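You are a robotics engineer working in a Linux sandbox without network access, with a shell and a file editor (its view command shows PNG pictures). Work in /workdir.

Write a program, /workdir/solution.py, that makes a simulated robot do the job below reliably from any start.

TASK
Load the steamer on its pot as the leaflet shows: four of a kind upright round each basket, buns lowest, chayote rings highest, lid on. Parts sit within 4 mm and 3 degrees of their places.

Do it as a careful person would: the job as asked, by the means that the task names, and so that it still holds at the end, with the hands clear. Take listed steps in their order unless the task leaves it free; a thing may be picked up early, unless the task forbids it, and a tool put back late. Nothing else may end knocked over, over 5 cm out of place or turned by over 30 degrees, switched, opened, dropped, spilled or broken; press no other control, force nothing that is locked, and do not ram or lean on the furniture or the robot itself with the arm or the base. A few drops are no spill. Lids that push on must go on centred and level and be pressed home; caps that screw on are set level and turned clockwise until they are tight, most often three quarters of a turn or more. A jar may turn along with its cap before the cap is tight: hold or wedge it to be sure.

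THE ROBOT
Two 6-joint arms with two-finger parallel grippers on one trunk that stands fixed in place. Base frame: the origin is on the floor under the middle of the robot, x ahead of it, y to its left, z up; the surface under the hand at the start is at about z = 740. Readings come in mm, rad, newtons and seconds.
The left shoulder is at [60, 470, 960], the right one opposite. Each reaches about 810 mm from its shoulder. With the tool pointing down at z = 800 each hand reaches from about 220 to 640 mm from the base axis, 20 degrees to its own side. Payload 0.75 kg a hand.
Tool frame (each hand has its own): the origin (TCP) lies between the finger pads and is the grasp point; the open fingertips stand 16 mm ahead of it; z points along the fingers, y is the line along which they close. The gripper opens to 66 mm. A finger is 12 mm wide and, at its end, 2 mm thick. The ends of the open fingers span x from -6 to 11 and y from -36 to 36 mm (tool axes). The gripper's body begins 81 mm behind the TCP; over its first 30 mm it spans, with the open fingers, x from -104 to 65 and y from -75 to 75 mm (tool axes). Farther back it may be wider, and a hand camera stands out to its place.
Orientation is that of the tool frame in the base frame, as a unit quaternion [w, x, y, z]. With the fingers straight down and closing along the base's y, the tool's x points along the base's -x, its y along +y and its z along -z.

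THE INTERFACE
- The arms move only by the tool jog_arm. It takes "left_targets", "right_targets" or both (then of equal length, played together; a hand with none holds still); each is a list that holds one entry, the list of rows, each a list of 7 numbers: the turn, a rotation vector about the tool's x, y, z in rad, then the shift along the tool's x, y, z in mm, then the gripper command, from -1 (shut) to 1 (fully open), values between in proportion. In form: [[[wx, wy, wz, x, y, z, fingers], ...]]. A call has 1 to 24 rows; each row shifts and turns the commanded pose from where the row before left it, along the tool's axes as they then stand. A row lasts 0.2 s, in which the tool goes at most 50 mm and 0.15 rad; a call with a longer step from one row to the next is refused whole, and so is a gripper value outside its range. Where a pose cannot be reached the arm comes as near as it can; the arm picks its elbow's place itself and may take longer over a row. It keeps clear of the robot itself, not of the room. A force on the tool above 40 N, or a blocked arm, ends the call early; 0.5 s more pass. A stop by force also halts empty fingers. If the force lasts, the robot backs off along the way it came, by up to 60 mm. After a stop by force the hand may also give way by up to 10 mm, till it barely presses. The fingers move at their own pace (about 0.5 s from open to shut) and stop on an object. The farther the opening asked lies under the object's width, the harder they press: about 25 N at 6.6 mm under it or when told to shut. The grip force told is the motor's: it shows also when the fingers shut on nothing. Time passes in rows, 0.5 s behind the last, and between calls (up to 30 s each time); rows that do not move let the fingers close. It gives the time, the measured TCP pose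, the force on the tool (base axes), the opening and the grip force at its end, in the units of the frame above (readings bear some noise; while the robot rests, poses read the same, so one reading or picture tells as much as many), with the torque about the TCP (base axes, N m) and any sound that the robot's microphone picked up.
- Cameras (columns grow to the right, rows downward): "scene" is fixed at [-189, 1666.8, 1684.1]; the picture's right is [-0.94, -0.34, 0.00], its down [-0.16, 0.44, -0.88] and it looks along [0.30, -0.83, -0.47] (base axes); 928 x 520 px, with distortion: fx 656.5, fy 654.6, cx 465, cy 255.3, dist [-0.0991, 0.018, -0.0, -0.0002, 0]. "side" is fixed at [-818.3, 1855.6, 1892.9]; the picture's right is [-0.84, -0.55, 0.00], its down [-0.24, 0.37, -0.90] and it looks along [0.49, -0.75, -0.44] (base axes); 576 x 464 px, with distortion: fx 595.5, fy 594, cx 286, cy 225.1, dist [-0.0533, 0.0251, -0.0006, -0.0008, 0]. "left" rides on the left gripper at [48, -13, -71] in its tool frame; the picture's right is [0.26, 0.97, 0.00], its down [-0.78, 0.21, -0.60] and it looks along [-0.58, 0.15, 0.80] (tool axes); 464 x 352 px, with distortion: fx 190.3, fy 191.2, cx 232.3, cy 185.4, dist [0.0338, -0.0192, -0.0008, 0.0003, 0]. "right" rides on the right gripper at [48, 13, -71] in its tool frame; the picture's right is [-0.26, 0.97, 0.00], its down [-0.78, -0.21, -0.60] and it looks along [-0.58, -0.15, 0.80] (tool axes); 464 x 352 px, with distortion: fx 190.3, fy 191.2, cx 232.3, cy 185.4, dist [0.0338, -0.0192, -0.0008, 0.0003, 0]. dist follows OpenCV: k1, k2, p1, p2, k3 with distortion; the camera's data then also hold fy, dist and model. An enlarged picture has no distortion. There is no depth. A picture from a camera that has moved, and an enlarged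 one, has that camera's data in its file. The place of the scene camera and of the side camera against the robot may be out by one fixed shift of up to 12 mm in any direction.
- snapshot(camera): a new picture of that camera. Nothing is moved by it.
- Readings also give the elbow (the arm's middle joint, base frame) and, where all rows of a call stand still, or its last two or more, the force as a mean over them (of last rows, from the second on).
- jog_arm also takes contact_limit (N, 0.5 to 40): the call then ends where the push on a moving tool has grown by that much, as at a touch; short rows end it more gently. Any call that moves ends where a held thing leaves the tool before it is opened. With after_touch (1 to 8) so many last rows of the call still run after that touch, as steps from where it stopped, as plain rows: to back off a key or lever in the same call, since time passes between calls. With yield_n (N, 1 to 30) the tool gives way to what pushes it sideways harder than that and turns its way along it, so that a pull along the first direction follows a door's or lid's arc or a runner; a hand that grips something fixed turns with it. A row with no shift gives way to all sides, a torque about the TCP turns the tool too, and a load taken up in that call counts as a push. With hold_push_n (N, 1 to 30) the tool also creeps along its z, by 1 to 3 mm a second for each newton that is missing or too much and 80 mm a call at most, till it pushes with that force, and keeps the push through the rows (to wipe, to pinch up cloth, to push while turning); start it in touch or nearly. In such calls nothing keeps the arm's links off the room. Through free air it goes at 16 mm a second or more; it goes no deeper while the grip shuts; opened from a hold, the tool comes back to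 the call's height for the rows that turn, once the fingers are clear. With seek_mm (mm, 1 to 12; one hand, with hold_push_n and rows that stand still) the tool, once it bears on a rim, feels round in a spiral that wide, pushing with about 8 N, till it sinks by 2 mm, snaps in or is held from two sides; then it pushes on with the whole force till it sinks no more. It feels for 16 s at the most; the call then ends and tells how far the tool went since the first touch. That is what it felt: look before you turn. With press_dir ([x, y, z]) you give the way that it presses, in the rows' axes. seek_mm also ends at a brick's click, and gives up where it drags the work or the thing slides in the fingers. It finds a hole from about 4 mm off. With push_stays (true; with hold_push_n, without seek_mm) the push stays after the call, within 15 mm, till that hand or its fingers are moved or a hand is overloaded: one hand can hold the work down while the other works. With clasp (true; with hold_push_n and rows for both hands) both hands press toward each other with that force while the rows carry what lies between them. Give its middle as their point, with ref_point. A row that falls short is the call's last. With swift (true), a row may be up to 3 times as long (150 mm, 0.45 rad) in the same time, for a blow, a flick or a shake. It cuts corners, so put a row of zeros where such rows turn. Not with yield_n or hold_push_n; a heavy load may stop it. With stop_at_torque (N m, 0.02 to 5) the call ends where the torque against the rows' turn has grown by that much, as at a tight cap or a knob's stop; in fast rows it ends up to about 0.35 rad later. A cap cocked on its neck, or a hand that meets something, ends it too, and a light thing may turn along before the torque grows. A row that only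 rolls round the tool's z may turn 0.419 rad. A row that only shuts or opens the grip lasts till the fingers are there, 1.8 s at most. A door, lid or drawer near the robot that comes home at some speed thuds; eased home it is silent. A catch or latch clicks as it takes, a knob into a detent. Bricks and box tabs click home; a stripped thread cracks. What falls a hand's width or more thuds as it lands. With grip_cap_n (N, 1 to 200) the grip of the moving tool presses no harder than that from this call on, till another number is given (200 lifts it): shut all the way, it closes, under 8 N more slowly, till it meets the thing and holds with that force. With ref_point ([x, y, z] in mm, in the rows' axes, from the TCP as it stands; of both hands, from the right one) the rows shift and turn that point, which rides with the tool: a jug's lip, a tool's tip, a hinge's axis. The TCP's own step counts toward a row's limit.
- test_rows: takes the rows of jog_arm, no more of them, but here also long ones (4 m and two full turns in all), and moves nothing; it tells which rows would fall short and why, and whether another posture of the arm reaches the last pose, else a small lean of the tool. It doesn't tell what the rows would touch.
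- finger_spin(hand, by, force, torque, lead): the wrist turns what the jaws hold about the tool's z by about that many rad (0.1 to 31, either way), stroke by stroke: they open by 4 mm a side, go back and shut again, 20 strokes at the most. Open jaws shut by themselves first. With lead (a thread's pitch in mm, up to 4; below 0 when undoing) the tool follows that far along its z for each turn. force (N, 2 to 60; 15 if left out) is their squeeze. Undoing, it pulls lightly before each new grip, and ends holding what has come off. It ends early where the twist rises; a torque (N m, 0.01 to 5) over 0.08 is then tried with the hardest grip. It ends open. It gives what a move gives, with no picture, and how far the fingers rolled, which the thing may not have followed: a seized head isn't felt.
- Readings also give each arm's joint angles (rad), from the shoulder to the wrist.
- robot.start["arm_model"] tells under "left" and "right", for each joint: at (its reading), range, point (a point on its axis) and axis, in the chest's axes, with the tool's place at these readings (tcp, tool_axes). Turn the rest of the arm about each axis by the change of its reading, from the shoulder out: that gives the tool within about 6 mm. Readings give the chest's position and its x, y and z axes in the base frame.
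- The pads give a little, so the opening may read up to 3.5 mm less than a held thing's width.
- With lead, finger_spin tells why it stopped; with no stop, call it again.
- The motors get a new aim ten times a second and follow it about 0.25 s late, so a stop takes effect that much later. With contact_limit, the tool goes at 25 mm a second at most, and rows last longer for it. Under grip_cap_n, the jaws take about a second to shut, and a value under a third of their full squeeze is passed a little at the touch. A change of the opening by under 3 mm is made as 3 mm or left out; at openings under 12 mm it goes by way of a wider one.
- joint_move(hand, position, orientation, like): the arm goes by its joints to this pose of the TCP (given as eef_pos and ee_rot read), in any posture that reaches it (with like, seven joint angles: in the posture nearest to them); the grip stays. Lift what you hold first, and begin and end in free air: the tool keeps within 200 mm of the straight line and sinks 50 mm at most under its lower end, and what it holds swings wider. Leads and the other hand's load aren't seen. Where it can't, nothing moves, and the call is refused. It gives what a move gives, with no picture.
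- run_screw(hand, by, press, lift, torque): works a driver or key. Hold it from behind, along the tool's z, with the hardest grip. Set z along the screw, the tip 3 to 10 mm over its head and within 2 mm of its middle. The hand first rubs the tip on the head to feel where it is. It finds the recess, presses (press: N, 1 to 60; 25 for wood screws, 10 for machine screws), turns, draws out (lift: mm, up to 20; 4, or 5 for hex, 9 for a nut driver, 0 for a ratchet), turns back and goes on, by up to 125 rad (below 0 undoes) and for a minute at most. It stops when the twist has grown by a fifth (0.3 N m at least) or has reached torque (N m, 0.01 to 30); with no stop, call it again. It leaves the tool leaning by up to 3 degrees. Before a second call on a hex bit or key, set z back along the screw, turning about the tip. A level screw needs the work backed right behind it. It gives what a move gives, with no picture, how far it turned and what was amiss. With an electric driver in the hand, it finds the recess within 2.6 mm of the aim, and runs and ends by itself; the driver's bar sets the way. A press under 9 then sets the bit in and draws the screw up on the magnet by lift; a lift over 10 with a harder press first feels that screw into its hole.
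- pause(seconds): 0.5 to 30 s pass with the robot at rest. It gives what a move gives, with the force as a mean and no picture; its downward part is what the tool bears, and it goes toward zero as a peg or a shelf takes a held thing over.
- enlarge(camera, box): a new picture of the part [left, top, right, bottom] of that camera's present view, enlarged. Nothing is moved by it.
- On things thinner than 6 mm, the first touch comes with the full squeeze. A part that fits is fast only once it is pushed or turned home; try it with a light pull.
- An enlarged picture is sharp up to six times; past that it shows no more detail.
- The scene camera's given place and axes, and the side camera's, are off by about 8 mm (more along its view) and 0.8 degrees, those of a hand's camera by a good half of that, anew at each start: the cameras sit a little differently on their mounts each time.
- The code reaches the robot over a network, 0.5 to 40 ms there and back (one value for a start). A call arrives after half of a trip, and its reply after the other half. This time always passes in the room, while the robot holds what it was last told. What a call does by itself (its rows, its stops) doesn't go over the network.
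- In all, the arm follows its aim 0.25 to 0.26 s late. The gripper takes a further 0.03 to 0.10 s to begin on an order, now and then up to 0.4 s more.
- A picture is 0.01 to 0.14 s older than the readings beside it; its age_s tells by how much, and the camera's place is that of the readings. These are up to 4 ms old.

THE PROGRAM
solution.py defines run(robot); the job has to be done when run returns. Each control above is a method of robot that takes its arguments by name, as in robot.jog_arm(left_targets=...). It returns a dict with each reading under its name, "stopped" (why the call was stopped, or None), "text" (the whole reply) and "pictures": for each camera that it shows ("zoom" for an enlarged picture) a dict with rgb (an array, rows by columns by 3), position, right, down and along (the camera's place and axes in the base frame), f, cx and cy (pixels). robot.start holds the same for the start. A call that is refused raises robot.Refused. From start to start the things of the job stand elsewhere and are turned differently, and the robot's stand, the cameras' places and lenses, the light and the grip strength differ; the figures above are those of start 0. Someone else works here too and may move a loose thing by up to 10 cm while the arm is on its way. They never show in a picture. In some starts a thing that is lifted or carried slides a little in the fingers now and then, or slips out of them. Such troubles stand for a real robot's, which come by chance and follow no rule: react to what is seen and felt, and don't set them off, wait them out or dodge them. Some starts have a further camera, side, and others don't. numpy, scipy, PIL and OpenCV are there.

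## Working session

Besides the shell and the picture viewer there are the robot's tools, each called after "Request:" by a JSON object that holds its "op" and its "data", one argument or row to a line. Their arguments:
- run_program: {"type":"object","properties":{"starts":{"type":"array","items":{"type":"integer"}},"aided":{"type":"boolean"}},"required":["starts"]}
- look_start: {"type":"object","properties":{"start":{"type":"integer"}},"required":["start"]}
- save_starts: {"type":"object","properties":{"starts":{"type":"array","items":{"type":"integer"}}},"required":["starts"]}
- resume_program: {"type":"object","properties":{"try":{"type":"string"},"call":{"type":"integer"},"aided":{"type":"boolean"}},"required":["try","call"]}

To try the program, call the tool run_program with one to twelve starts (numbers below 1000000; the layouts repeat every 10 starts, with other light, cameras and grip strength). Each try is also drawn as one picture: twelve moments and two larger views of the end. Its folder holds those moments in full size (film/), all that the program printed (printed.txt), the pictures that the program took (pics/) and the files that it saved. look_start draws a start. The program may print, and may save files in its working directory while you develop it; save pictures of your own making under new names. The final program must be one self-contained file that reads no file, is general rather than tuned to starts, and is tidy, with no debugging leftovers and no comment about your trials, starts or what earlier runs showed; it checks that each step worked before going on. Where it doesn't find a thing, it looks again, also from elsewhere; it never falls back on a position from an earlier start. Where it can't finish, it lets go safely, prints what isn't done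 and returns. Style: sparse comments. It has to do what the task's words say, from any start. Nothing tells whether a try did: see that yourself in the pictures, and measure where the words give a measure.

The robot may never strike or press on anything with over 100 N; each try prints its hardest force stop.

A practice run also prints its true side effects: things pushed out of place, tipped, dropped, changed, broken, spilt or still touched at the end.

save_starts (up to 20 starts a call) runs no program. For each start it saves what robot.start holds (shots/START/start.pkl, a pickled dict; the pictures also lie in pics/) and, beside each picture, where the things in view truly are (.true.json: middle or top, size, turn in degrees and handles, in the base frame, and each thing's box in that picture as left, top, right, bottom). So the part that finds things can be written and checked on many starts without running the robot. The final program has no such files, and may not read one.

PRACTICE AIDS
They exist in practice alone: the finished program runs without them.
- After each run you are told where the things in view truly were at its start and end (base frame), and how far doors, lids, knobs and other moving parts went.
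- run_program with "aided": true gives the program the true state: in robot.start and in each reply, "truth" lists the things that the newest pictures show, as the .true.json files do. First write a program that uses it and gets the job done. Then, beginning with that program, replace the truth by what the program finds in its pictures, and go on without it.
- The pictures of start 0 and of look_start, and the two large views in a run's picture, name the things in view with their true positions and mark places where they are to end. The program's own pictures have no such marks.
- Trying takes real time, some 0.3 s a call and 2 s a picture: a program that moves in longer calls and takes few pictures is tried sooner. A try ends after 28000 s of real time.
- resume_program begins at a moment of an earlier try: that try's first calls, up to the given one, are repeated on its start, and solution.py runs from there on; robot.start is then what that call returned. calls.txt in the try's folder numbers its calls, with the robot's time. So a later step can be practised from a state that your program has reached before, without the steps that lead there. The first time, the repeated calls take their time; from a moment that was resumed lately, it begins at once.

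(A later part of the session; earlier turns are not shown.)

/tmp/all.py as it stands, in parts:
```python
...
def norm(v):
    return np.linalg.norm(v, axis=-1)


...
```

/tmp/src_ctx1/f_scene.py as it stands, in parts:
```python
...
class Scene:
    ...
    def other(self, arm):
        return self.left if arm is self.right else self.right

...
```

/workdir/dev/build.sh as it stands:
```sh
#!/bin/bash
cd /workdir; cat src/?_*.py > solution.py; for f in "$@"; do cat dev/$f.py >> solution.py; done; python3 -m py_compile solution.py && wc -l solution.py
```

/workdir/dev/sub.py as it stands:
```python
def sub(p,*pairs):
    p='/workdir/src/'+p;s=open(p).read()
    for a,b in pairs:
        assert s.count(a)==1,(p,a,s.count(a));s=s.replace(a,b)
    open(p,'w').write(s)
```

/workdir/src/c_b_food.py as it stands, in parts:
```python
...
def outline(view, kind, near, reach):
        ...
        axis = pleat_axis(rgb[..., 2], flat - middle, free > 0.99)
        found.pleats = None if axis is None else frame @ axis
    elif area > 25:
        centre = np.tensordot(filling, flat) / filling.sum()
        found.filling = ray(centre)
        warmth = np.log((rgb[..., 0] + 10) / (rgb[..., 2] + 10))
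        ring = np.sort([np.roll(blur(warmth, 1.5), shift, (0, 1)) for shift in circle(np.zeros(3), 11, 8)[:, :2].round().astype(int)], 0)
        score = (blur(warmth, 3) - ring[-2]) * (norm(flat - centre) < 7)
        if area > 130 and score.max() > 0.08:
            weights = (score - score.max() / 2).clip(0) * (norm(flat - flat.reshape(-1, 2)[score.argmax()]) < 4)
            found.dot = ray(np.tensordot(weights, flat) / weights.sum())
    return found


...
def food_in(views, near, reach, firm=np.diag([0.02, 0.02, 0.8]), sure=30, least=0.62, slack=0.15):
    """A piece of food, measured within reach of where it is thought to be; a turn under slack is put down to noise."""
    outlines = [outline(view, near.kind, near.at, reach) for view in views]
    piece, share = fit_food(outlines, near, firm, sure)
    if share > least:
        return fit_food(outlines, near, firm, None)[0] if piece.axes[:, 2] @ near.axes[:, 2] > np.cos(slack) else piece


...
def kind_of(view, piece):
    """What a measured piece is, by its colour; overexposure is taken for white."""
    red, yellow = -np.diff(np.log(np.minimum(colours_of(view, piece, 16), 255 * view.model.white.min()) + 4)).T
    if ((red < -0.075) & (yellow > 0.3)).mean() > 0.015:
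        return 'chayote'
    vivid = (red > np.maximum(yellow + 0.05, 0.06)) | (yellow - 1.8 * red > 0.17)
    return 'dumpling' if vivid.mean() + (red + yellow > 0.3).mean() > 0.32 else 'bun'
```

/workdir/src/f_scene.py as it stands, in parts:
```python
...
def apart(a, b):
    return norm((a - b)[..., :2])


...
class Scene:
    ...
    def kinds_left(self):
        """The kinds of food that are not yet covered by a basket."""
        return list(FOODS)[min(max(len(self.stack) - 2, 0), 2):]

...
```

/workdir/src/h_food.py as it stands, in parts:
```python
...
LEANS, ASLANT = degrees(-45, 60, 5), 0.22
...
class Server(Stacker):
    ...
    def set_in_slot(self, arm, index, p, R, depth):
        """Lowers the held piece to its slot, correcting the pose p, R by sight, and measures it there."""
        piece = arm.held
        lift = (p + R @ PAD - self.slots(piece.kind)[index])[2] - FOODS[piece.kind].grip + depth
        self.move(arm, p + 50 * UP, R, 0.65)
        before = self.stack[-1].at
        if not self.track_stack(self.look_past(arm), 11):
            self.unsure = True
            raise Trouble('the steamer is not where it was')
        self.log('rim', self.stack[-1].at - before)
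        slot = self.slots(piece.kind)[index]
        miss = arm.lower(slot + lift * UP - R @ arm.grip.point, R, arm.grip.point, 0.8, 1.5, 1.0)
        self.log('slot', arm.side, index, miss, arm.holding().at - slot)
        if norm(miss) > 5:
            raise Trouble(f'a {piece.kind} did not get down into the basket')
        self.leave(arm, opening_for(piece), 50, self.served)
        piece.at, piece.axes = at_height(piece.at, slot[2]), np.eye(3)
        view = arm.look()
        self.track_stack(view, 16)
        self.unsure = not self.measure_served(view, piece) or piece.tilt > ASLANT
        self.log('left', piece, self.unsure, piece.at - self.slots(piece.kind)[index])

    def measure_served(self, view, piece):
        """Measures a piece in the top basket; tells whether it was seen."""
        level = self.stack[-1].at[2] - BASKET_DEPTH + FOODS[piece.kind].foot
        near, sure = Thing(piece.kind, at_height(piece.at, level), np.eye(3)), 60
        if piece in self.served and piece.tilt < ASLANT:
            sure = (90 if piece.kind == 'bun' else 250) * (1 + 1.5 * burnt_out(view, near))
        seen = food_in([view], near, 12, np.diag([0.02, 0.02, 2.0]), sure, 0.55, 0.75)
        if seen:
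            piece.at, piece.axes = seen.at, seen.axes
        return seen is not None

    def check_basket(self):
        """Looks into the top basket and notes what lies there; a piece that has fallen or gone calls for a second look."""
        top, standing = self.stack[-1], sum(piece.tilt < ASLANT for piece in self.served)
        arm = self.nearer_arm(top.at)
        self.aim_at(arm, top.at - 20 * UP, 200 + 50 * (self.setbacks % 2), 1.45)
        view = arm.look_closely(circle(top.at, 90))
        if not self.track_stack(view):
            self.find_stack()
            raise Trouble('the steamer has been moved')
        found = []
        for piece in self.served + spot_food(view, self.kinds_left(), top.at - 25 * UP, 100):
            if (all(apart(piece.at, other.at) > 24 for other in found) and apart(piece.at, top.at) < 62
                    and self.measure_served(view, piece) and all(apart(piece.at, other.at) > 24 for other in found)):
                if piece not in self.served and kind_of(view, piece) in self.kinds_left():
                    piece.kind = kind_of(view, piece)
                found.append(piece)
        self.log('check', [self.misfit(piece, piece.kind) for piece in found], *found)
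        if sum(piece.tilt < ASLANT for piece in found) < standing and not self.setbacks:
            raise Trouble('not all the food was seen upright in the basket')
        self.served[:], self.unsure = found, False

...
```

```bash
cd /workdir && cat > /tmp/e1.py <<'EOF'
exec(open('dev/sub.py').read())
sub('c_b_food.py',
("""        if area > 130 and score.max() > 0.08:
            weights = (score - score.max() / 2).clip(0) * (norm(flat - flat.reshape(-1, 2)[score.argmax()]) < 4)
""","""        peak = flat.reshape(-1, 2)[score.argmax()]
        if area > 130 and score.max() > 0.08 and norm(peak - centre) < 6.3:
            weights = (score - score.max() / 2).clip(0) * (norm(flat - peak) < 4)
"""))
sub('h_food.py',
("""        self.unsure = not self.measure_served(view, piece) or piece.tilt > ASLANT
""","""        seen = self.measure_served(view, piece)
        self.unsure = not seen or seen.tilt > ASLANT
        if not self.unsure:
            piece.at, piece.axes = seen.at, seen.axes
"""),
("""        \"\"\"Measures a piece in the top basket; tells whether it was seen.\"\"\"
""","""        \"\"\"A piece as it is seen in the top basket, or None.\"\"\"
"""),
("""        seen = food_in([view], near, 12, np.diag([0.02, 0.02, 2.0]), sure, 0.55, 0.75)
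        if seen:
            piece.at, piece.axes = seen.at, seen.axes
        return seen is not None
""","""        return food_in([view], near, 12, np.diag([0.02, 0.02, 2.0]), sure, 0.55, 0.75)
"""),
("""            if (all(apart(piece.at, other.at) > 24 for other in found) and apart(piece.at, top.at) < 62
                    and self.measure_served(view, piece) and all(apart(piece.at, other.at) > 24 for other in found)):
                if piece not in self.served and kind_of(view, piece) in self.kinds_left():
                    piece.kind = kind_of(view, piece)
                found.append(piece)
""","""            if apart(piece.at, top.at) > 62 or any(apart(piece.at, other.at) < 24 for other in found):
                continue
            seen = self.measure_served(view, piece)
            if seen and all(apart(seen.at, other.at) > 24 for other in found):
                if piece not in self.served and kind_of(view, seen) in self.kinds_left():
                    seen.kind = kind_of(view, seen)
                found.append(seen)
"""))
EOF
python3 /tmp/e1.py && cat src/i_job.py && cat src/f_scene.py
```

```text
# ---------------------------------------------------------------- the job

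class Cook(Server):

    def free_hands(self):
        for arm in self.arms:
            if arm.held:
                arm.set_fingers(0)
                if grips_well(arm, arm.held):
                    self.put_back(arm)
                else:
                    self.note_fall(arm)
            elif clearance(arm.body(*arm.pose()), self.posts()) < 12:
                arm.set_fingers(max(arm.width, 33 * (arm.fingers + 1)))
                arm.rise(50, 0.3)

    def take_stock(self):
        """Reads both arms anew, since a stop takes away their aims."""
        reply = self.robot.pause(seconds=1.0)
        for arm in self.arms:
            arm.note(reply)
            arm.aim = None

    def recover(self, trouble):
        """Gets both hands empty and clear after a step that failed."""
        for _ in range(4):
            try:
                if isinstance(trouble, (Halt, self.robot.Refused)):
                    self.take_stock()
                return self.free_hands()
            except (Trouble, self.robot.Refused) as further:
                self.log('T', len(self.robot.log), 'in recovery', str(further)[:90])
                trouble = further
                self.setbacks += 1
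        raise trouble

    def note_fall(self, arm):
        """Enters a thing that has slipped out, at the place under the hand."""
        thing, top = arm.holding(), self.stack[-1]
        arm.let_go()
        arm.rise(40)
        print(f'A {thing.kind} has slipped out of the {arm.side} hand.')
        if thing.kind in FOODS:
            self.unsure = self.unsure or apart(thing.at, top.at) < 130
            level = MAT + FOODS[thing.kind].foot
        else:
            level = MAT + (BASKET_HEIGHT if thing.kind == 'basket' else LID_PITCH + 8)
        if apart(thing.at, top.at) > 70:
            self.loose.append(Thing(thing.kind, at_height(thing.at, level), about(2, thing.yaw)))
        elif thing.kind not in FOODS:
            self.loose.append(Thing(thing.kind, at_height(thing.at, self.place_for(thing.kind)[2]), about(2, thing.yaw)))

    def attempt(self, step, *arguments):
        """Does a step; after a failure, gets ready for another attempt."""
        try:
            step(*arguments)
        except (Trouble, self.robot.Refused) as trouble:
            self.log('T', len(self.robot.log), str(trouble)[:90])
            self.setbacks += 1
            self.recover(trouble)
            if self.setbacks > 8:
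                raise
            if self.setbacks > 2:
                self.tidy_up()
            return False
        self.setbacks = 0
        return True

    def insist(self, step, *arguments):
        while not self.attempt(step, *arguments):
            pass

    def put_on_basket(self):
        while len(self.stack) == 1 and len(self.shifts) < 3:
            pot = self.stack[0]
            self.stack.append(Thing('basket', self.place_for('basket'), pot.axes))
            worst = self.slot_ratings('bun').max(0).min()
            self.stack.pop()
            if worst > -1.3 and apart(pot.at, self.left.shoulder) < 700:
                break
            self.shift_pot()
        self.stack_up('basket')

    def review_food(self, kind):
        """Examines the other pieces if this kind is not to be found, since one may have been mistaken."""
        pieces = [thing for thing in self.loose if thing.kind in FOODS]
        for piece in pieces:
            piece.kind = piece.kind if piece.kind in self.kinds_left() else kind
        if self.setbacks > 3 and all(piece.kind != kind for piece in pieces):
            for piece in pieces:
                if piece in self.loose:
                    self.examine_food(piece)

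    def serve_next(self, kind, tolerance):
        self.review_food(kind)
        astray = [piece for piece in self.served if self.misfit(piece, kind) > tolerance]
        piece = max(astray, key=lambda piece: self.vary(self.misfit(piece, kind) / 50)) if astray else self.search(kind)
        if not astray:
            self.examine_food(piece)
        self.serve(kind, piece)

    def fill(self, kind):
        """Serves until a look into the basket shows four pieces in their places."""
        for step in range(45):
            tolerance = min(2.6 + 0.07 * max(step - 14, 0), 3.6)
            full = len(self.served) == 4 and all(self.misfit(piece, kind) < tolerance for piece in self.served)
            if full or self.unsure:
                setbacks, self.setbacks = self.setbacks, 0
                self.insist(self.check_basket)
                self.setbacks = setbacks
                if len(self.served) == 4 and all(self.misfit(piece, kind) < tolerance + 0.2 for piece in self.served):
                    return
            self.attempt(self.serve_next, kind, tolerance)
        raise Trouble(f'the {kind}s did not get into their places')

    def tidy_up(self):
        """Puts down what is held, and takes both hands away."""
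        for arm in 2 * self.arms:
            try:
                self.free_hands()
                self.park(arm)
            except (Trouble, self.robot.Refused):
                self.take_stock()


def run(robot):
    cook = Cook(robot)
    steps = [('find the pot and the parts', cook.insist, cook.survey)]
    for kind in FOODS:
        steps += [(f'put on the basket for the {kind}s', cook.insist, cook.put_on_basket),
                  (f'set four {kind}s round it', cook.fill, kind)]
    steps.append(('put on the lid', cook.insist, cook.stack_up, 'lid'))
    try:
        while steps:
            _, step, *arguments = steps[0]
            step(*arguments)
            steps.pop(0)
        print('The steamer is loaded.')
    except (Trouble, robot.Refused) as trouble:
        print(f'Stopped because {trouble}. Not done: ' + '; '.join(step[0] for step in steps) + '.')
    cook.tidy_up()


# ---------------------------------------------------------------- the table and what is on it

def posts_of(thing):
    if thing.kind == 'pot':
        return [Post(thing.at, 78)] + [Post(thing.at + side * 82 * thing.axes[:, 0] - 12 * UP, 31) for side in (-1, 1)]
    if thing.kind == 'basket':
        return [Post(thing.at + 75 * thing.tilt * UP, 76)]
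    if thing.kind == 'lid':
        return [Post(thing.at + 75 * thing.tilt * UP, 76), Post(thing.at + 22 * UP, 13)]
    return [Post(thing.at + 14 * UP, FOODS[thing.kind].width / 2 + 1 + 5 * np.sin(thing.tilt))]


def apart(a, b):
    return norm((a - b)[..., :2])


def spread_out(joints, count):
    """Indices of postures that differ widely, in an order with short steps."""
    joints = joints * [2, 2, 1.5, 1.5, 1.5, 0.6]
    chosen = [norm(joints - joints.mean(0)).argmin()]
    while len(chosen) < count:
        chosen.append(norm(joints[:, None] - joints[chosen]).min(1).argmax())
    tour = [chosen.pop(0)]
    while chosen:
        tour.append(chosen.pop(norm(joints[chosen] - joints[tour[-1]]).argmin()))
    return tour


def surroundings(thing):
    return thing.at + 42 * np.vstack([np.eye(3), -np.eye(3)]) if thing.kind in FOODS else circle(thing.at, 97)


class Scene:
    """Keeps track of the things, and finds them with the hand cameras."""

    def __init__(self, robot):
        self.robot = robot
        self.arms = self.left, self.right = Arm(robot, 'left'), Arm(robot, 'right')
        self.left.mate, self.right.mate = self.right, self.left
        self.stack, self.loose, self.served, self.phantoms = [], [], [], []
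        self.leaflet = Post(np.array([850.0, 50.0, 1000.0]), 150)
        self.unexplored = [Post(np.array([500.0, 0.0, TABLE + 85]), 900)]
        self.front, self.ground, self.room = 0.0, np.zeros((0, 3)), np.zeros(0)
        self.setbacks, self.chance = 0, np.random.default_rng(0)
        self.watched_from, self.shifts, self.unsure = [], [], False

    def posts(self, *but):
        things = [thing for thing in self.stack + self.loose if thing not in but]
        return [self.leaflet] + self.unexplored + [post for thing in things for post in posts_of(thing)]

    def kinds_left(self):
        """The kinds of food that are not yet covered by a basket."""
        return list(FOODS)[min(max(len(self.stack) - 2, 0), 2):]

    def vary(self, ratings):
        """Blurs the ratings after a setback, so that the next attempt goes another way."""
        return ratings + 0.4 * min(self.setbacks, 4) * self.chance.random(np.shape(ratings))

    def nearer_arm(self, point):
        return min(self.arms, key=lambda arm: apart(arm.shoulder, point))

    def park(self, arm):
        p = arm.shoulder + [300, -20 * np.sign(arm.shoulder[1]), 70]
        if norm(arm.pose()[0] - p) > 30:
            arm.travel(p, tool_axes(0.0), self.posts())

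    def move(self, arm, p, R, speed=1.0, gap=110):
        """Takes an arm to a pose, after getting the other one out of the way."""
        way = np.linspace(arm.q, arm.model.joints(p, R), 9)[3 if gap > 50 else -1:]
        if not arm.mate.held and arm.gap_to_mate(*arm.model.pose(way)).min() < gap:
            self.park(arm.mate)
        arm.travel(p, R, self.posts(), speed)

    def aim_at(self, arm, target, distance, elevation=1.4, away_from=(), clear_of=None):
        """Brings the camera to about that distance and elevation, on another side than the places away_from."""
        p, R, eye = arm.viewpoints(target, distance * np.array([1, 1.15, 1.35, 1.6, 2]), degrees(-40, 60, 5), self.posts())
        if not len(p):
            raise Trouble(f'the {arm.side} camera cannot be brought to look at {target.round()}')
        ways = unit(eye - target)
        sight = target + (eye - target)[:, None] * np.linspace(0.25, 1, 8)[:, None]
        cost = (0.25 * arm.effort(p, R) + 3 * np.log(norm(eye - target) / distance) + 3 * np.abs(np.arcsin(ways[:, 2]) - elevation)
                + 25 * (0.53 - ways[:, 2]).clip(0) + 3 * (clearance(sight, self.posts()) < 12))
        backdrop = target[0] - ways[:, 0] / ways[:, 2].clip(0.2) * 35
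        cost = self.vary(cost) + 3 * ramp(self.front - backdrop, -25, 15)
        for place in away_from:
            cost += 4 * np.clip(ways @ unit(place - target) - 0.6, 0, 1)
        if clear_of is not None:
            cost += 10 * ramp(-gap_between(arm.body(p, R), clear_of), -75, -45) + 10 * hidden_share(circle(target, 72, 12), eye, clear_of)
        arm.preset_fingers(66)
        self.move(arm, p[cost.argmin()], R[cost.argmin()])

    def tour(self, arm, target, distances, count):
        p, R, _ = arm.viewpoints(target, distances, degrees(-30, 30, 10), self.posts())
        for i in spread_out(arm.model.joints(p, R), count) if len(p) else []:
            self.move(arm, p[i], R[i])
            yield arm.look()

    def note(self, thing):
        """Enters a loose thing, or moves the one known near there."""
        known = [other for other in self.loose
                 if other.kind == thing.kind and apart(other.at, thing.at) < (28 if thing.kind in FOODS else 110)]
        if known:
            known[0].at, known[0].axes = thing.at, thing.axes
        else:
            self.loose.append(thing)
        return known[0] if known else thing

    def in_the_open(self, view, point):
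        """Whether the view shows the table round a point, steeply and past the stack."""
        sight = point + (view.at - point) * np.linspace(0.05, 1, 20)[:, None]
        return (view.steepness(point) > 0.62 and norm(view.at - point) < 480
                and clearance(sight, [self.leaflet, Post(self.stack[-1].at, 78)], 0) > 12)

    def notice_food(self, view, centre, half, but=None):
        centre = at_height(centre, MAT + 12)
        due = [piece for piece in self.loose if piece.kind in FOODS and piece is not but and apart(piece.at, centre) < half
               and self.in_the_open(view, piece.at) and view.sees(circle(piece.at, 30, 8)).all()]
        seen = [but] if but else []
        for guess in itertools.chain(spot_food(view, self.kinds_left(), centre, half, self.front), due):
            doubts = sum(apart(guess.at, place) < 25 for place in self.phantoms)
            if doubts < 2 and self.in_the_open(view, guess.at) and all(apart(guess.at, other.at) > 28 for other in seen):
                piece = food_in([view], guess, 14, least=0.45 if guess in due else 0.58)
                if piece and all(apart(piece.at, other.at) > (28 if other.kind in FOODS else 85) for other in seen + self.ware()):
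                    seen.append(self.note(Thing(piece.kind, piece.at, np.eye(3))))
        self.loose[:] = [thing for thing in self.loose if thing in seen or thing not in due]

    def notice_ware(self, view, centre, half):
        found = [basket for basket, _ in baskets_in(view, at_height(centre, MAT + BASKET_HEIGHT), half)]
        for thing in found + lids_in(view, at_height(centre, MAT + LID_PITCH + 8), half):
            if apart(thing.at, self.stack[-1].at) > 130:
                self.note(thing)

    def ware(self):
        return [thing for thing in self.stack + self.loose if thing.kind not in FOODS]

    def lookouts(self, kind):
        """Places to look at, in the order in which things of this kind are likely there."""
        x, y = self.leaflet.top[0] - 330, self.leaflet.top[1]
        near = [(-110, 190), (110, 200), (110, 430), (-110, 430)]
        side = -1 if kind in FOODS else 1
        further = [(-190, side * dy) for dy in (0, 230, 460)] + [(170, 0), (0, side * 600)]
        places = [(dx, side * dy) for dx, dy in near] + further + [(dx, -side * dy) for dx, dy in near]
        return [np.array([x + dx, y + dy, MAT]) for dx, dy in places]

    def look_round(self, place, elevation=1.35):
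        arm = self.nearer_arm(place)
        self.aim_at(arm, place, 280, elevation)
        view = arm.look()
        self.notice_ware(view, place, 280)
        self.notice_food(view, place, 280)

    def search(self, kind):
        """The loose thing of this kind nearest to the robot's middle; looks over the table if none is known."""
        for elevation, place in itertools.product((1.35, 1.0), self.lookouts(kind)):
            known = [thing for thing in self.loose if thing.kind == kind]
            if known:
                return min(known, key=lambda thing: apart(thing.at, self.stack[0].at - [200, 0, 0]))
            self.look_round(place, elevation)
        self.phantoms, self.unsure, self.setbacks = [], True, self.setbacks + 3
        raise Trouble(f'no {kind} was found')

    def follow_stack(self, seen):
        """Moves the stack along with its top, which was seen here."""
        origin, spin = self.stack[-1].at, wrap(seen.yaw - self.stack[-1].yaw, np.pi)
        R = about(2, spin * (abs(spin) > 0.025 or seen.kind == 'pot'))
        for thing in self.stack + self.served:
            thing.at, thing.axes = seen.at + R @ (thing.at - origin), R @ thing.axes

    def track_stack(self, view, least=22):
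        """Corrects the stack's place by a view of its rim; tells whether it is still about there."""
        top = self.stack[-1]
        seen = ware_in(view, [Thing(top.kind, top.at, about(2, top.yaw))], (6, 6, 2, 0.003, 0.003), least)
        if not seen or norm(seen.at - top.at) > 7:
            return False
        self.follow_stack(Thing(top.kind, seen.at, top.axes))
        return True

    def find_stack(self):
        """Measures the stack anew, wherever it has been moved to."""
        top = self.stack[-1]
        arm = self.left if top.kind == 'pot' else self.nearer_arm(top.at + [0, 40, 0])
        eyes, views, seen = [], [], None
        unexplored, self.unexplored = self.unexplored, self.unexplored + [Post(top.at, 185)]
        try:
            for shift in (0, 0, 90, -90):
                self.aim_at(arm, top.at + [0, shift, 0], 240, 1.4, eyes)
                view = arm.look()
                eyes.append(view.at)
                rims = find_rims(view, POT_BAND if top.kind == 'pot' else BASKET_BAND, top.at, 190, 0)
                if rims:
                    seen = Thing(top.kind, min((rim.centre for rim in rims), key=lambda at: apart(at, top.at)), top.axes)
                    self.follow_stack(seen)
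                    break
        finally:
            self.unexplored = unexplored
        if not seen:
            raise Trouble('the steamer was not found')
        for _ in range(3 if top.kind == 'pot' else 1):
            self.aim_at(arm, top.at, 210, 1.5, [view.at for view in views[-1:]])
            views.append(arm.look_closely(circle(top.at, 125)))
            seen = ware_in(views[-1], [seen]) or seen
        if top.kind == 'pot':
            seen.axes = about(2, handle_yaw(views, seen.at))
        self.follow_stack(seen)


# ---------------------------------------------------------------- first look round

class Survey(Scene):
    """Calibrates both arms on the pot and the baskets, and maps the table."""

    def calibrate_on_pot(self, arm, views, guess):
        """Looks at the pot in many postures; gives its marks, of which the last shows where it stands."""
        marks, covariance = [], np.eye(len(ArmModel.SPREAD))

        def take_in(view):
            unsure = min(2 * uncertainty(arm.model, covariance, view.q)[0], 0.08)
            view.place(2 + 30 * unsure)
            for sighting in find_rims(view, POT_BAND, guess, 300, unsure):
                if view.steepness(sighting.centre) > 0.5:
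                    enter_sighting(marks, 'pot', sighting, (100, 100, 0.01), 12 + 900 * unsure)
            return adjust(arm.model, marks) if any(mark.sightings for mark in marks) else covariance

        covariance = take_in(views[0])
        for shift in (0, 130, -130):
            if not marks:
                self.aim_at(arm, guess + [0, shift, 0], 280)
                views.append(arm.look())
                covariance = take_in(views[-1])
        if not marks:
            raise Trouble('the pot was not found')
        if not self.stack:
            self.leaflet = Post(at_height(marks[-1].at + [330, 0, 0], 1000), 150)
        for view in self.tour(arm, marks[-1].at, (185, 230, 290), 8):
            views.append(view)
            covariance = take_in(view)
        for mark in marks:
            mark.sightings = []
        for view in views:
            covariance = take_in(view)
        marks = sorted((mark for mark in marks if len(mark.sightings) > 1), key=lambda mark: views.index(mark.sightings[-1].view))
        if not marks:
            raise Trouble('the pot was not seen well enough')
        return marks

    def calibrate_on_baskets(self, arm, views, marks, further):
        """Takes in the baskets that the views so far and the further ones show, and then the fingertips."""
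        middle = at_height(self.leaflet.top + [-330, 330, 0], MAT + BASKET_HEIGHT)
        adjust(arm.model, marks)
        for view in itertools.chain(views[:], further):
            if view not in views:
                views.append(view)
            view.place()
            for basket, sighting in baskets_in(view, middle, 330):
                if basket.tilt < 0.045:
                    enter_sighting(marks, 'basket', sighting, (100, 100, 4), 20)
            adjust(arm.model, marks)
        views[0].place()
        adjust(arm.model, marks, finger_edges(views))
        for view in views:
            view.place()

    def views_of(self, arm, places, distance, elevation):
        for place in places:
            self.aim_at(arm, place, distance, elevation)
            yield arm.look()

    def map_table(self, views):
        """Notes the food, and the points of bare table and of the food's mat with the flat room round each."""
        centre, votes, counts = at_height(self.stack[0].at, TABLE), 0, 0
        for view in views:
            for thing in self.ware():
                view.hide(thing.hull())
            points, pixels, seen = view.plan_view(centre, 300, 4.0)
            votes, counts = votes + seen * sample(view.wood().astype(np.float32), pixels), counts + seen
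        bare = (votes > 0.5 * counts) | (apart(points, centre) < 82)
        bare = cv2.morphologyEx(np.uint8(bare), cv2.MORPH_CLOSE, np.uint8(disc(0, 16, 4) > 0))
        room = 4 * cv2.distanceTransform(np.pad(bare, 1), cv2.DIST_L2, 5)[1:-1, 1:-1]
        self.front = points[room > 12][:, 0].min() - 14
        for view in views[-4:]:
            self.notice_food(view, centre - [0, 320, 0], 340)
        mat, pieces = 0 * bare, [(thing.at - points[0, 0])[1::-1] / 4 for thing in self.loose if thing.kind in FOODS]
        if pieces:
            cv2.fillConvexPoly(mat, cv2.convexHull(np.int32(pieces)), 1)
        room += 4 * cv2.distanceTransform(1 - bare, cv2.DIST_L2, 5) * mat
        points[bare == 0, 2] = MAT
        self.ground, self.room = points[room > 0], room[room > 0]

    def survey(self):
        self.stack, self.loose = [], []
        self.park(self.right)
        lefts = [self.left.view_of(self.robot.start['pictures']['left'])]
        marks = self.calibrate_on_pot(self.left, lefts, np.array([480.0, 60.0, POT_RIM]))
        pot = marks[-1]
        middle = at_height(pot.at + [0, 330, 0], MAT + BASKET_HEIGHT)
        self.calibrate_on_baskets(self.left, lefts, marks, self.tour(self.left, middle, (250, 300, 350), 6))
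        steep = [sighting.view for sighting in pot.sightings if sighting.view.steepness(pot.at) > 0.7]
        self.stack = [Thing('pot', pot.at, about(2, handle_yaw(steep, pot.at)))]
        for view in lefts[-6:]:
            self.notice_ware(view, middle, 330)
        self.park(self.left)

        rights = [self.right.view_of(self.robot.start['pictures']['right'])]
        shared = [Mark('basket', mark.at, (0.5, 0.5, 0.5)) for mark in marks if mark.kind == 'basket' and len(mark.sightings) > 2]
        marks = self.calibrate_on_pot(self.right, rights, pot.at)
        unmoved = [mark for mark in marks if norm(mark.at - pot.at) < 30]
        for mark in unmoved:
            mark.at, mark.loose = pot.at, (0.3, 0.3, 0.01)
        nearest = sorted((mark.at for mark in shared), key=lambda at: apart(at, self.right.shoulder))[:1]
        further = itertools.chain(self.views_of(self.right, nearest, 260, 0.9),
                                  self.views_of(self.right, self.lookouts('bun')[:4], 300, 1.35))
        self.calibrate_on_baskets(self.right, rights, marks + shared, further)
        self.map_table(lefts + rights)
        self.unexplored = [Post(np.array([500.0, 0.0, MAT]), 900)]
        self.log('cal', self.left.model.errors, self.right.model.errors)
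        self.log('world', self.stack, self.loose, (self.ground, self.room))
        if marks[-1] not in unmoved:
            self.find_stack()
```

```bash
cd /workdir && cat src/g_ware.py
```

```text
# ---------------------------------------------------------------- taking and leaving

def ease(arm, p, R, width, posts, own, rise, ground=TABLE):
    """Rates poses by the room round the hand and by how well the arm reaches them; own is what it grips."""
    q = arm.model.joints(p, R)
    good = arm.reaches(p, R, -0.06) & arm.reaches(p + rise * UP, R, -0.07) & (p[..., 0] > 195)
    rating = np.full(good.shape, -99.0)
    if good.any():
        p, R, q = p[good], R[good], q[good]
        near = [post for post in posts if apart(p, post.top).min() < post.radius + 220 and post.top[2] > MAT]
        fingers, housing = gripper_points(width)
        room = np.min([clearance(carried(p, R, fingers), near, ground - 2), clearance(carried(p, R, housing), near + own, MAT) - 5,
                       clearance(arm.forearm(q), posts + own) - 30], 0)
        strain = 8 * (0.65 + ELBOW_STRAIGHT - q[:, 2]).clip(0) + 25 * (0.03 - joint_margin(q)).clip(0)
        rating[good] = np.interp(room, [-20, 0.5, 5, 20], [-80, 0.5, 5.25, 6]) - strain - 1.2 * np.arccos(-R[:, 2, 2].clip(-1, 1))
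    return rating


def joint_rating(taking, setting):
    return np.minimum(taking, setting) + 0.2 * (taking + setting)


def wall_grips(radius):
    around, flip, lean = grid(degrees(0, 350, 10), (-1, 1), degrees(-30, 40, 10))
    R = tool_axes(around + flip * np.pi / 2, lean)
    return Grip(radius * heading(around) - 27 * UP - R @ FINGERTIP, R)


def knob_grips():
    yaw, lean = grid(degrees(0, 350, 10), degrees(-20, 50, 5))
    R = tool_axes(yaw, lean)
    return Grip((KNOB_HEIGHT - 4) * UP - R @ (PAD - [0, 0, 3]), R)


class Handler(Survey):

    def lose(self, thing, why):
        for things in (self.loose, self.served):
            if thing in things:
                things.remove(thing)
        raise Trouble(f'a {thing.kind} {why}')

    def seek(self, thing, look):
        """Gives a thing up if a look shows a new one of its kind, which is then taken to be it."""
        self.loose.remove(thing)
        known = self.loose[:]
        look()
        if any(other.kind == thing.kind and other not in known for other in self.loose):
            raise Trouble(f'a {thing.kind} has been moved')
        self.loose.append(thing)

    def take(self, arm, thing, p, R, opening, rise):
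        """Hovers over a thing, corrects the grip at p, R by a last look, and shuts the fingers on it."""
        food = FOODS.get(thing.kind)
        arm.preset_fingers(opening)
        for _ in range(2):
            self.move(arm, p + rise * UP, R, gap=110 if food else 35)
            if food:
                seen = food_in([arm.look_closely(surroundings(thing))], thing, 15, np.diag([0.02, 0.02, 2.0]), 150,
                               0.35 if thing in self.served else 0.5, 0.4)
            else:
                seen = ware_in(arm.look(), [thing], (6, 6, 1, 0.004, 0.004), 10)
            self.log('hover', arm.side, thing, seen)
            if not seen or norm(seen.at - thing.at) > 15 or seen.tilt > thing.tilt + 0.5:
                raise Trouble(f'a {thing.kind} is not where it was')
            shift = seen.at - thing.at
            p, thing.at = p + shift, seen.at
            if norm(shift) < 6:
                break
        miss = arm.lower(p, R, PAD, 1.3, *((1.5, 1.5) if food or thing.kind == 'lid' else (3, 3)))
        self.log('down', miss)
        if norm(miss) > 6:
            raise Trouble(f'the hand did not get down to a {thing.kind}')
        arm.set_fingers(0, 3.5 if food else 200)
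        p, R = arm.pose()
        if food:
            thing.at = thing.at - R[:, 1] * (R[:, 1] @ (thing.at - p))
        self.log('shut', thing.kind, arm.width)
        if not grips_well(arm, thing):
            arm.set_fingers(opening)
            raise Trouble(f'the fingers missed a {thing.kind}')
        arm.hold(thing)
        arm.origin = p, R, opening, rise, self.served if thing in self.served else self.loose
        for things in (self.loose, self.served):
            if thing in things:
                things.remove(thing)

    def leave(self, arm, opening, rise, things):
        """Opens the fingers, lifts the hand, and enters what it held among the things."""
        thing = arm.holding()
        arm.set_fingers(opening)
        arm.let_go()
        things.append(thing)
        arm.rise(rise, 0.3)
        return thing

    def put_back(self, arm):
        p, R, opening, rise, things = arm.origin
        arm.rise(rise)
        self.move(arm, p + rise * UP, R, 0.6)
        arm.lower(p + UP, R, PAD, 2, 2, 2)
        self.leave(arm, opening, rise, things)


def grips_well(arm, thing):
    low, high = {'pot': (2, 12), 'basket': (1.8, 10), 'lid': (12, 24)}.get(thing.kind, (20, 47))
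    return low < arm.width < high


# ---------------------------------------------------------------- baskets and lid

class Stacker(Handler):
    """The left hand stacks, while the right camera watches."""

    def place_for(self, kind):
        """Where a basket or the lid is to sit, using its play to stay over the pot."""
        pot, below = self.stack[0], self.stack[-1]
        inward = at_height(pot.at - below.at, 0)
        return below.at + (LID_PITCH if kind == 'lid' else BASKET_PITCH) * UP + inward * min(1, 0.7 / (norm(inward) + 1e-9))

    def seated(self, thing):
        """The pose that a free thing over the stack may have sunk into, if any."""
        place = self.place_for(thing.kind)
        return [Thing(thing.kind, place, about(2, thing.yaw))] if apart(thing.at, place) < 30 else []

    def examine_ware(self, arm, thing):
        eyes = []
        for _ in range(2):
            self.aim_at(arm, thing.at, 200, 1.3, eyes)
            view = arm.look_closely(surroundings(thing))
            eyes.append(view.at)
            seen = ware_in(view, [thing] + self.seated(thing))
            if seen:
                thing.at, thing.axes = seen.at, seen.axes
                return
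            self.seek(thing, lambda: self.notice_ware(arm.look(), thing.at, 200))
        self.lose(thing, 'is not where it was')

    def plan_stacking(self, arm, thing, opening):
        """The grip, and the thing's axes as it comes down with one edge dipped."""
        grips, place = knob_grips() if thing.kind == 'lid' else wall_grips(72.2), self.place_for(thing.kind)
        dipped = unit((-grips.p - grips.R @ (FINGERTIP + [9, 0, 0])) * [1, 1, 0])
        yaws = self.stack[0].yaw + degrees(0, 270, 90 if thing.kind == 'lid' else 180)
        options = about(2, yaws)[:, None] @ turn(DIP * np.cross(UP, dipped))
        posts, eye = self.posts(thing), place + 190 * unit(at_height(arm.mate.shoulder - place, 0)) + 170 * UP
        taking = ease(arm, *grips.hand(thing.at, thing.axes), opening, posts, [Post(thing.at, 76)], 45)
        setting = np.array([ease(arm, *grips.hand(place, axes), opening, posts, [Post(place, 76)], 35) for axes in options])
        p, R = (part[setting > -9] for part in grips.hand(place, options))
        hindrance = np.zeros(setting.shape)
        hindrance[setting > -9] = (3 * (1.15 - arm.model.joints(p, R)[:, 2]).clip(0)
                                   + 6 * hidden_share(circle(place, 72, 12), eye, arm.body(p, R, 10)))
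        rating = joint_rating(self.vary(taking), setting)
        which, index = np.unravel_index((rating - hindrance).argmax(), rating.shape)
        self.log('plan', thing.kind, taking[index], setting[which, index], hindrance[which, index], grips[index])
        if rating[which, index] < -4:
            raise Trouble(f'no grip was found that takes the {thing.kind} to the steamer')
        return grips[index], options[which, index]

    def view_of_stack(self, arm, *things):
        """The other camera's view of the stack's top and of the things, without the hand."""
        view = arm.mate.look_closely(np.concatenate([surroundings(thing) for thing in (self.stack[-1], *things)]))
        for part in gripper_points(arm.width + 6):
            view.hide(carried(*arm.pose(), part))
        return view

    def watch(self, arm, thing):
        """Measures the thing in or under the hand, which may have sagged or slid."""
        view, (p, R) = self.view_of_stack(arm, thing), arm.pose()
        pad = p + R @ PAD
        hinge = unit(np.cross(UP, thing.at - pad)) if thing.kind == 'basket' else R[:, 1]
        swings = [np.zeros(3)] + [angle * axis for axis in (hinge, R[:, 1]) for angle in (0.12, -0.12, 0.24)]
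        guesses = [Thing(thing.kind, pad + turn(swing) @ (thing.at - pad) - drop * UP, turn(swing) @ thing.axes)
                   for swing in swings for drop in (0, 8)]
        seen = ware_in(view, guesses if arm.held else self.seated(thing) + guesses)
        self.log('watch', thing, seen, self.stack[-1])
        if seen and thing.kind == 'basket' and slats(view, seen.at, seen.axes[:, 2])[1] < SLAT_CONTRAST:
            seen = along_slats(arm.look(), seen)
            self.log('own', seen)
        if not seen:
            self.watched_from.append(view.at)
            raise Trouble(f'the {thing.kind} was not seen over the steamer')
        thing.at, thing.axes = seen.at, seen.axes
        if arm.held:
            arm.hold(thing)
        return thing

    def approach(self, arm, axes):
        """Carries the held thing to the stack, which is measured while the thing is still beside it."""
        place = self.place_for(arm.held.kind)
        way = unit(at_height(arm.shoulder - place, 0))
        arm.travel(*arm.grip.hand(place + 45 * UP + 150 * way, axes), self.posts(), 0.7)
        view = self.view_of_stack(arm)
        view.hide(arm.holding().hull())
        before = self.stack[-1].at
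        if not self.track_stack(view):
            self.watched_from.append(view.at)
            raise Trouble('the steamer is not where it was')
        self.log('rim2', self.stack[-1].at - before)
        arm.line(*arm.grip.hand(place + 45 * UP + 15 * way, axes), 0.5)
        held = self.watch(arm, arm.holding())
        own = held.kind == 'basket' and along_slats(arm.look(), held)
        if own:
            self.align_arms(np.clip(wrap(own.yaw - held.yaw, np.pi), -0.07, 0.07))
            held.axes = own.axes
            arm.hold(held)

    def align_arms(self, angle):
        """Turns the right arm's world about the stack, so that both cameras agree on headings."""
        pivot = self.stack[-1].at
        self.log('align', np.degrees(angle))
        self.right.model.swing(pivot, angle)
        for piece in self.loose:
            if piece.kind in FOODS:
                piece.at = pivot + about(2, angle) @ (piece.at - pivot)

    def seat(self, arm, axes):
        """Lowers the held thing until its foot is inside the rim below."""
        kind = arm.held.kind
        depth = BASKET_HEIGHT if kind == 'basket' else LID_PITCH + 8
        seat = self.place_for(kind) - depth * UP

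        def steer(height, *tolerances):
            foot = arm.grip.point - depth * arm.grip.R[2]
            return arm.settle(seat + height * UP, foot, *tolerances, axes=axes @ arm.grip.R)

        def misfit():
            held = self.watch(arm, arm.holding())
            return held.at - depth * held.axes[:, 2] - seat, turn_vector(held.axes @ axes.T)

        for _ in range(6):
            arm.line(*arm.grip.hand(seat + 20 * UP + depth * axes[:, 2], axes), 0.25)
            if norm(misfit()[1]) > 0.03:
                continue
            for _ in range(3):
                steer(14, 0.7, 2.0, 2.0)
                shift, spin = misfit()
                if norm(shift[:2]) < 1.1 and abs(spin[2]) < 0.016:
                    break
            self.log('over', shift, np.degrees(spin))
            for height, across in ((9, 1.0), (4, 2.0)):
                miss = steer(height, across, 2.5, 1.0, 4)
                self.log('step', miss, arm.reply['left_ft_force'])
            shift, spin = misfit()
            self.log('in', shift, np.degrees(spin), np.degrees(arm.held.tilt))
            if norm(shift[:2]) < 2.6 and shift[2] < 5.8 and arm.held.tilt < 0.075 and abs(spin[2]) < 0.025:
                return
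        raise Trouble(f'the {kind} did not go into the rim below')

    def stack_up(self, kind):
        arm = self.left
        askew = [thing for thing in self.loose if thing.kind == kind and apart(thing.at, self.stack[-1].at) < 60]
        thing, opening = askew[0] if askew else self.search(kind), 38 if kind == 'lid' else 22
        self.examine_ware(arm, thing)
        grip, axes = self.plan_stacking(arm, thing, opening)
        if askew:
            self.park(arm)
        clear_of = arm.body(*grip.hand(self.place_for(kind) + 25 * UP, axes), 10)
        self.aim_at(arm.mate, self.stack[-1].at + 55 * UP, 240, 0.72, self.watched_from, clear_of)
        if not askew and not self.track_stack(self.view_of_stack(arm)):
            self.watched_from.append(arm.mate.model.camera(arm.mate.q)[0])
            self.find_stack()
            raise Trouble('the steamer has been moved')
        self.take(arm, thing, *grip.hand(thing.at, thing.axes), opening, 45)
        arm.rise(35 if askew else 85)
        self.approach(arm, axes)
        self.seat(arm, axes)
        self.leave(arm, opening, 45, self.loose)
        self.watch(arm, thing)
        off, spin = thing.at - self.place_for(kind), wrap(thing.yaw - self.stack[0].yaw, np.pi / 2)
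        self.log('done', kind, off, np.degrees(thing.tilt), np.degrees(spin))
        if abs(off[2]) > 2.5 or thing.tilt > 0.03 or abs(spin) > 0.03 or apart(thing.at, self.stack[0].at) > 2.8 + 0.15 * self.setbacks:
            raise Trouble(f'the {kind} does not sit right')
        self.loose.remove(thing)
        self.stack.append(Thing(kind, thing.at, about(2, thing.yaw)))
        self.served.clear()
        self.watched_from.clear()

    def shift_pot(self):
        """Slides the empty pot over bare table, to where a hand reaches all round it."""
        pot, points = self.stack[0], self.ground + (POT_RIM - TABLE) * UP
        spans, home = np.array([apart(points, arm.shoulder) for arm in self.arms]), pot.at - sum(self.shifts)
        cost = (spans.min(0).clip(585) + 0.1 * apart(points, pot.at) + 3 * (spans[0] - 675).clip(0)
                + 20 * (apart(points, home) - 42).clip(0) + 1e4 * ((self.room < 84) | (points[:, 2] > POT_RIM)))
        for thing in self.loose:
            cost += 1e4 * (apart(points, thing.at) < (135 if thing.kind in FOODS else 190))
        if cost.min() > 1e4:
            raise Trouble('there is no room for the pot within reach')
        goal, grips, posts = points[cost.argmin()], wall_grips(73.0), self.posts(pot)
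        ratings = [joint_rating(*(ease(arm, *grips.hand(at, pot.axes), 30, posts, [Post(at, 78)], 45) for at in (pot.at, goal)))
                   - 9 * (np.abs(unit(grips.p)[:, 0]) > 0.5) for arm in self.arms]
        which, index = np.unravel_index(self.vary(np.array(ratings)).argmax(), np.shape(ratings))
        self.log('pot', pot, goal, which, ratings[which][index], grips[index])
        if ratings[which][index] < -4:
            raise Trouble('no grip was found for the pot')
        arm = self.arms[which]
        self.take(arm, pot, *grips[index].hand(pot.at, pot.axes), 30, 45)
        (p, R), start = arm.pose(), pot.at
        try:
            arm.line(p + at_height(goal - start, 0), R, 0.08)
        finally:
            self.leave(arm, 30, 45, [])
            pot.at, pot.axes = at_height(pot.at, POT_RIM), about(2, pot.yaw)
            self.shifts.append(pot.at - start)
        self.find_stack()
```

```bash
cd /workdir && sh dev/build.sh spy && cat dev/spy.py | head -60
```

```text
2377 solution.py


import pickle as _pk, time as _tm
np.set_printoptions(precision=1, suppress=True, linewidth=200)
def plain(x):
    if isinstance(x, (list, tuple)): return type(x)(plain(i) for i in x)
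    if isinstance(x, dict): return {k: plain(v) for k, v in x.items()}
    if isinstance(x, (Thing, Grip)): return dict(x.__dict__)
    return x
class Spy:
    def __init__(s, robot):
        s.r = robot; s.start = robot.start; s.Refused = robot.Refused; s.log = []; s.notes = []; s.truth = {}; s.t = 0
    def __getattr__(s, name):
        f = getattr(s.r, name)
        def call(**k):
            try: r = f(**k)
            except s.r.Refused as e:
                print('REFUSED', name, e); s.log.append((name, k, str(e))); raise
            keep = {a: b for a, b in r.items() if a not in ('text', 'pictures')}
            keep['pictures'] = {c: {**p, 'rgb': cv2.imencode('.png', p['rgb'])[1]} for c, p in r.get('pictures', {}).items()}
            if r.get('stopped'): keep['text'] = r['text']
            s.t = r.get('t', s.t); s.log.append((name, k, keep)); s.last = r
            return r
        return call
    def save(s):
        s.notes = plain(s.notes)
        _pk.dump(dict(start={k: v for k, v in s.start.items() if k != 'text'}, log=s.log, notes=s.notes), open('spy.pkl', 'wb'))

def log(self, *a):
    import copy
    self.robot.notes.append((len(self.robot.log), *copy.deepcopy(a)))
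    if a[0] == 'T': print(*a)
Scene.log = log
go = run

def run(robot):
    import traceback
    robot = Spy(robot)
    try: go(robot)
    except Exception as e:
        open('trace.txt', 'w').write(traceback.format_exc()); print('EXC', repr(e), [f'{f.name}:{f.lineno}' for f in traceback.extract_tb(e.__traceback__)][-4:])
    finally: robot.save()
```

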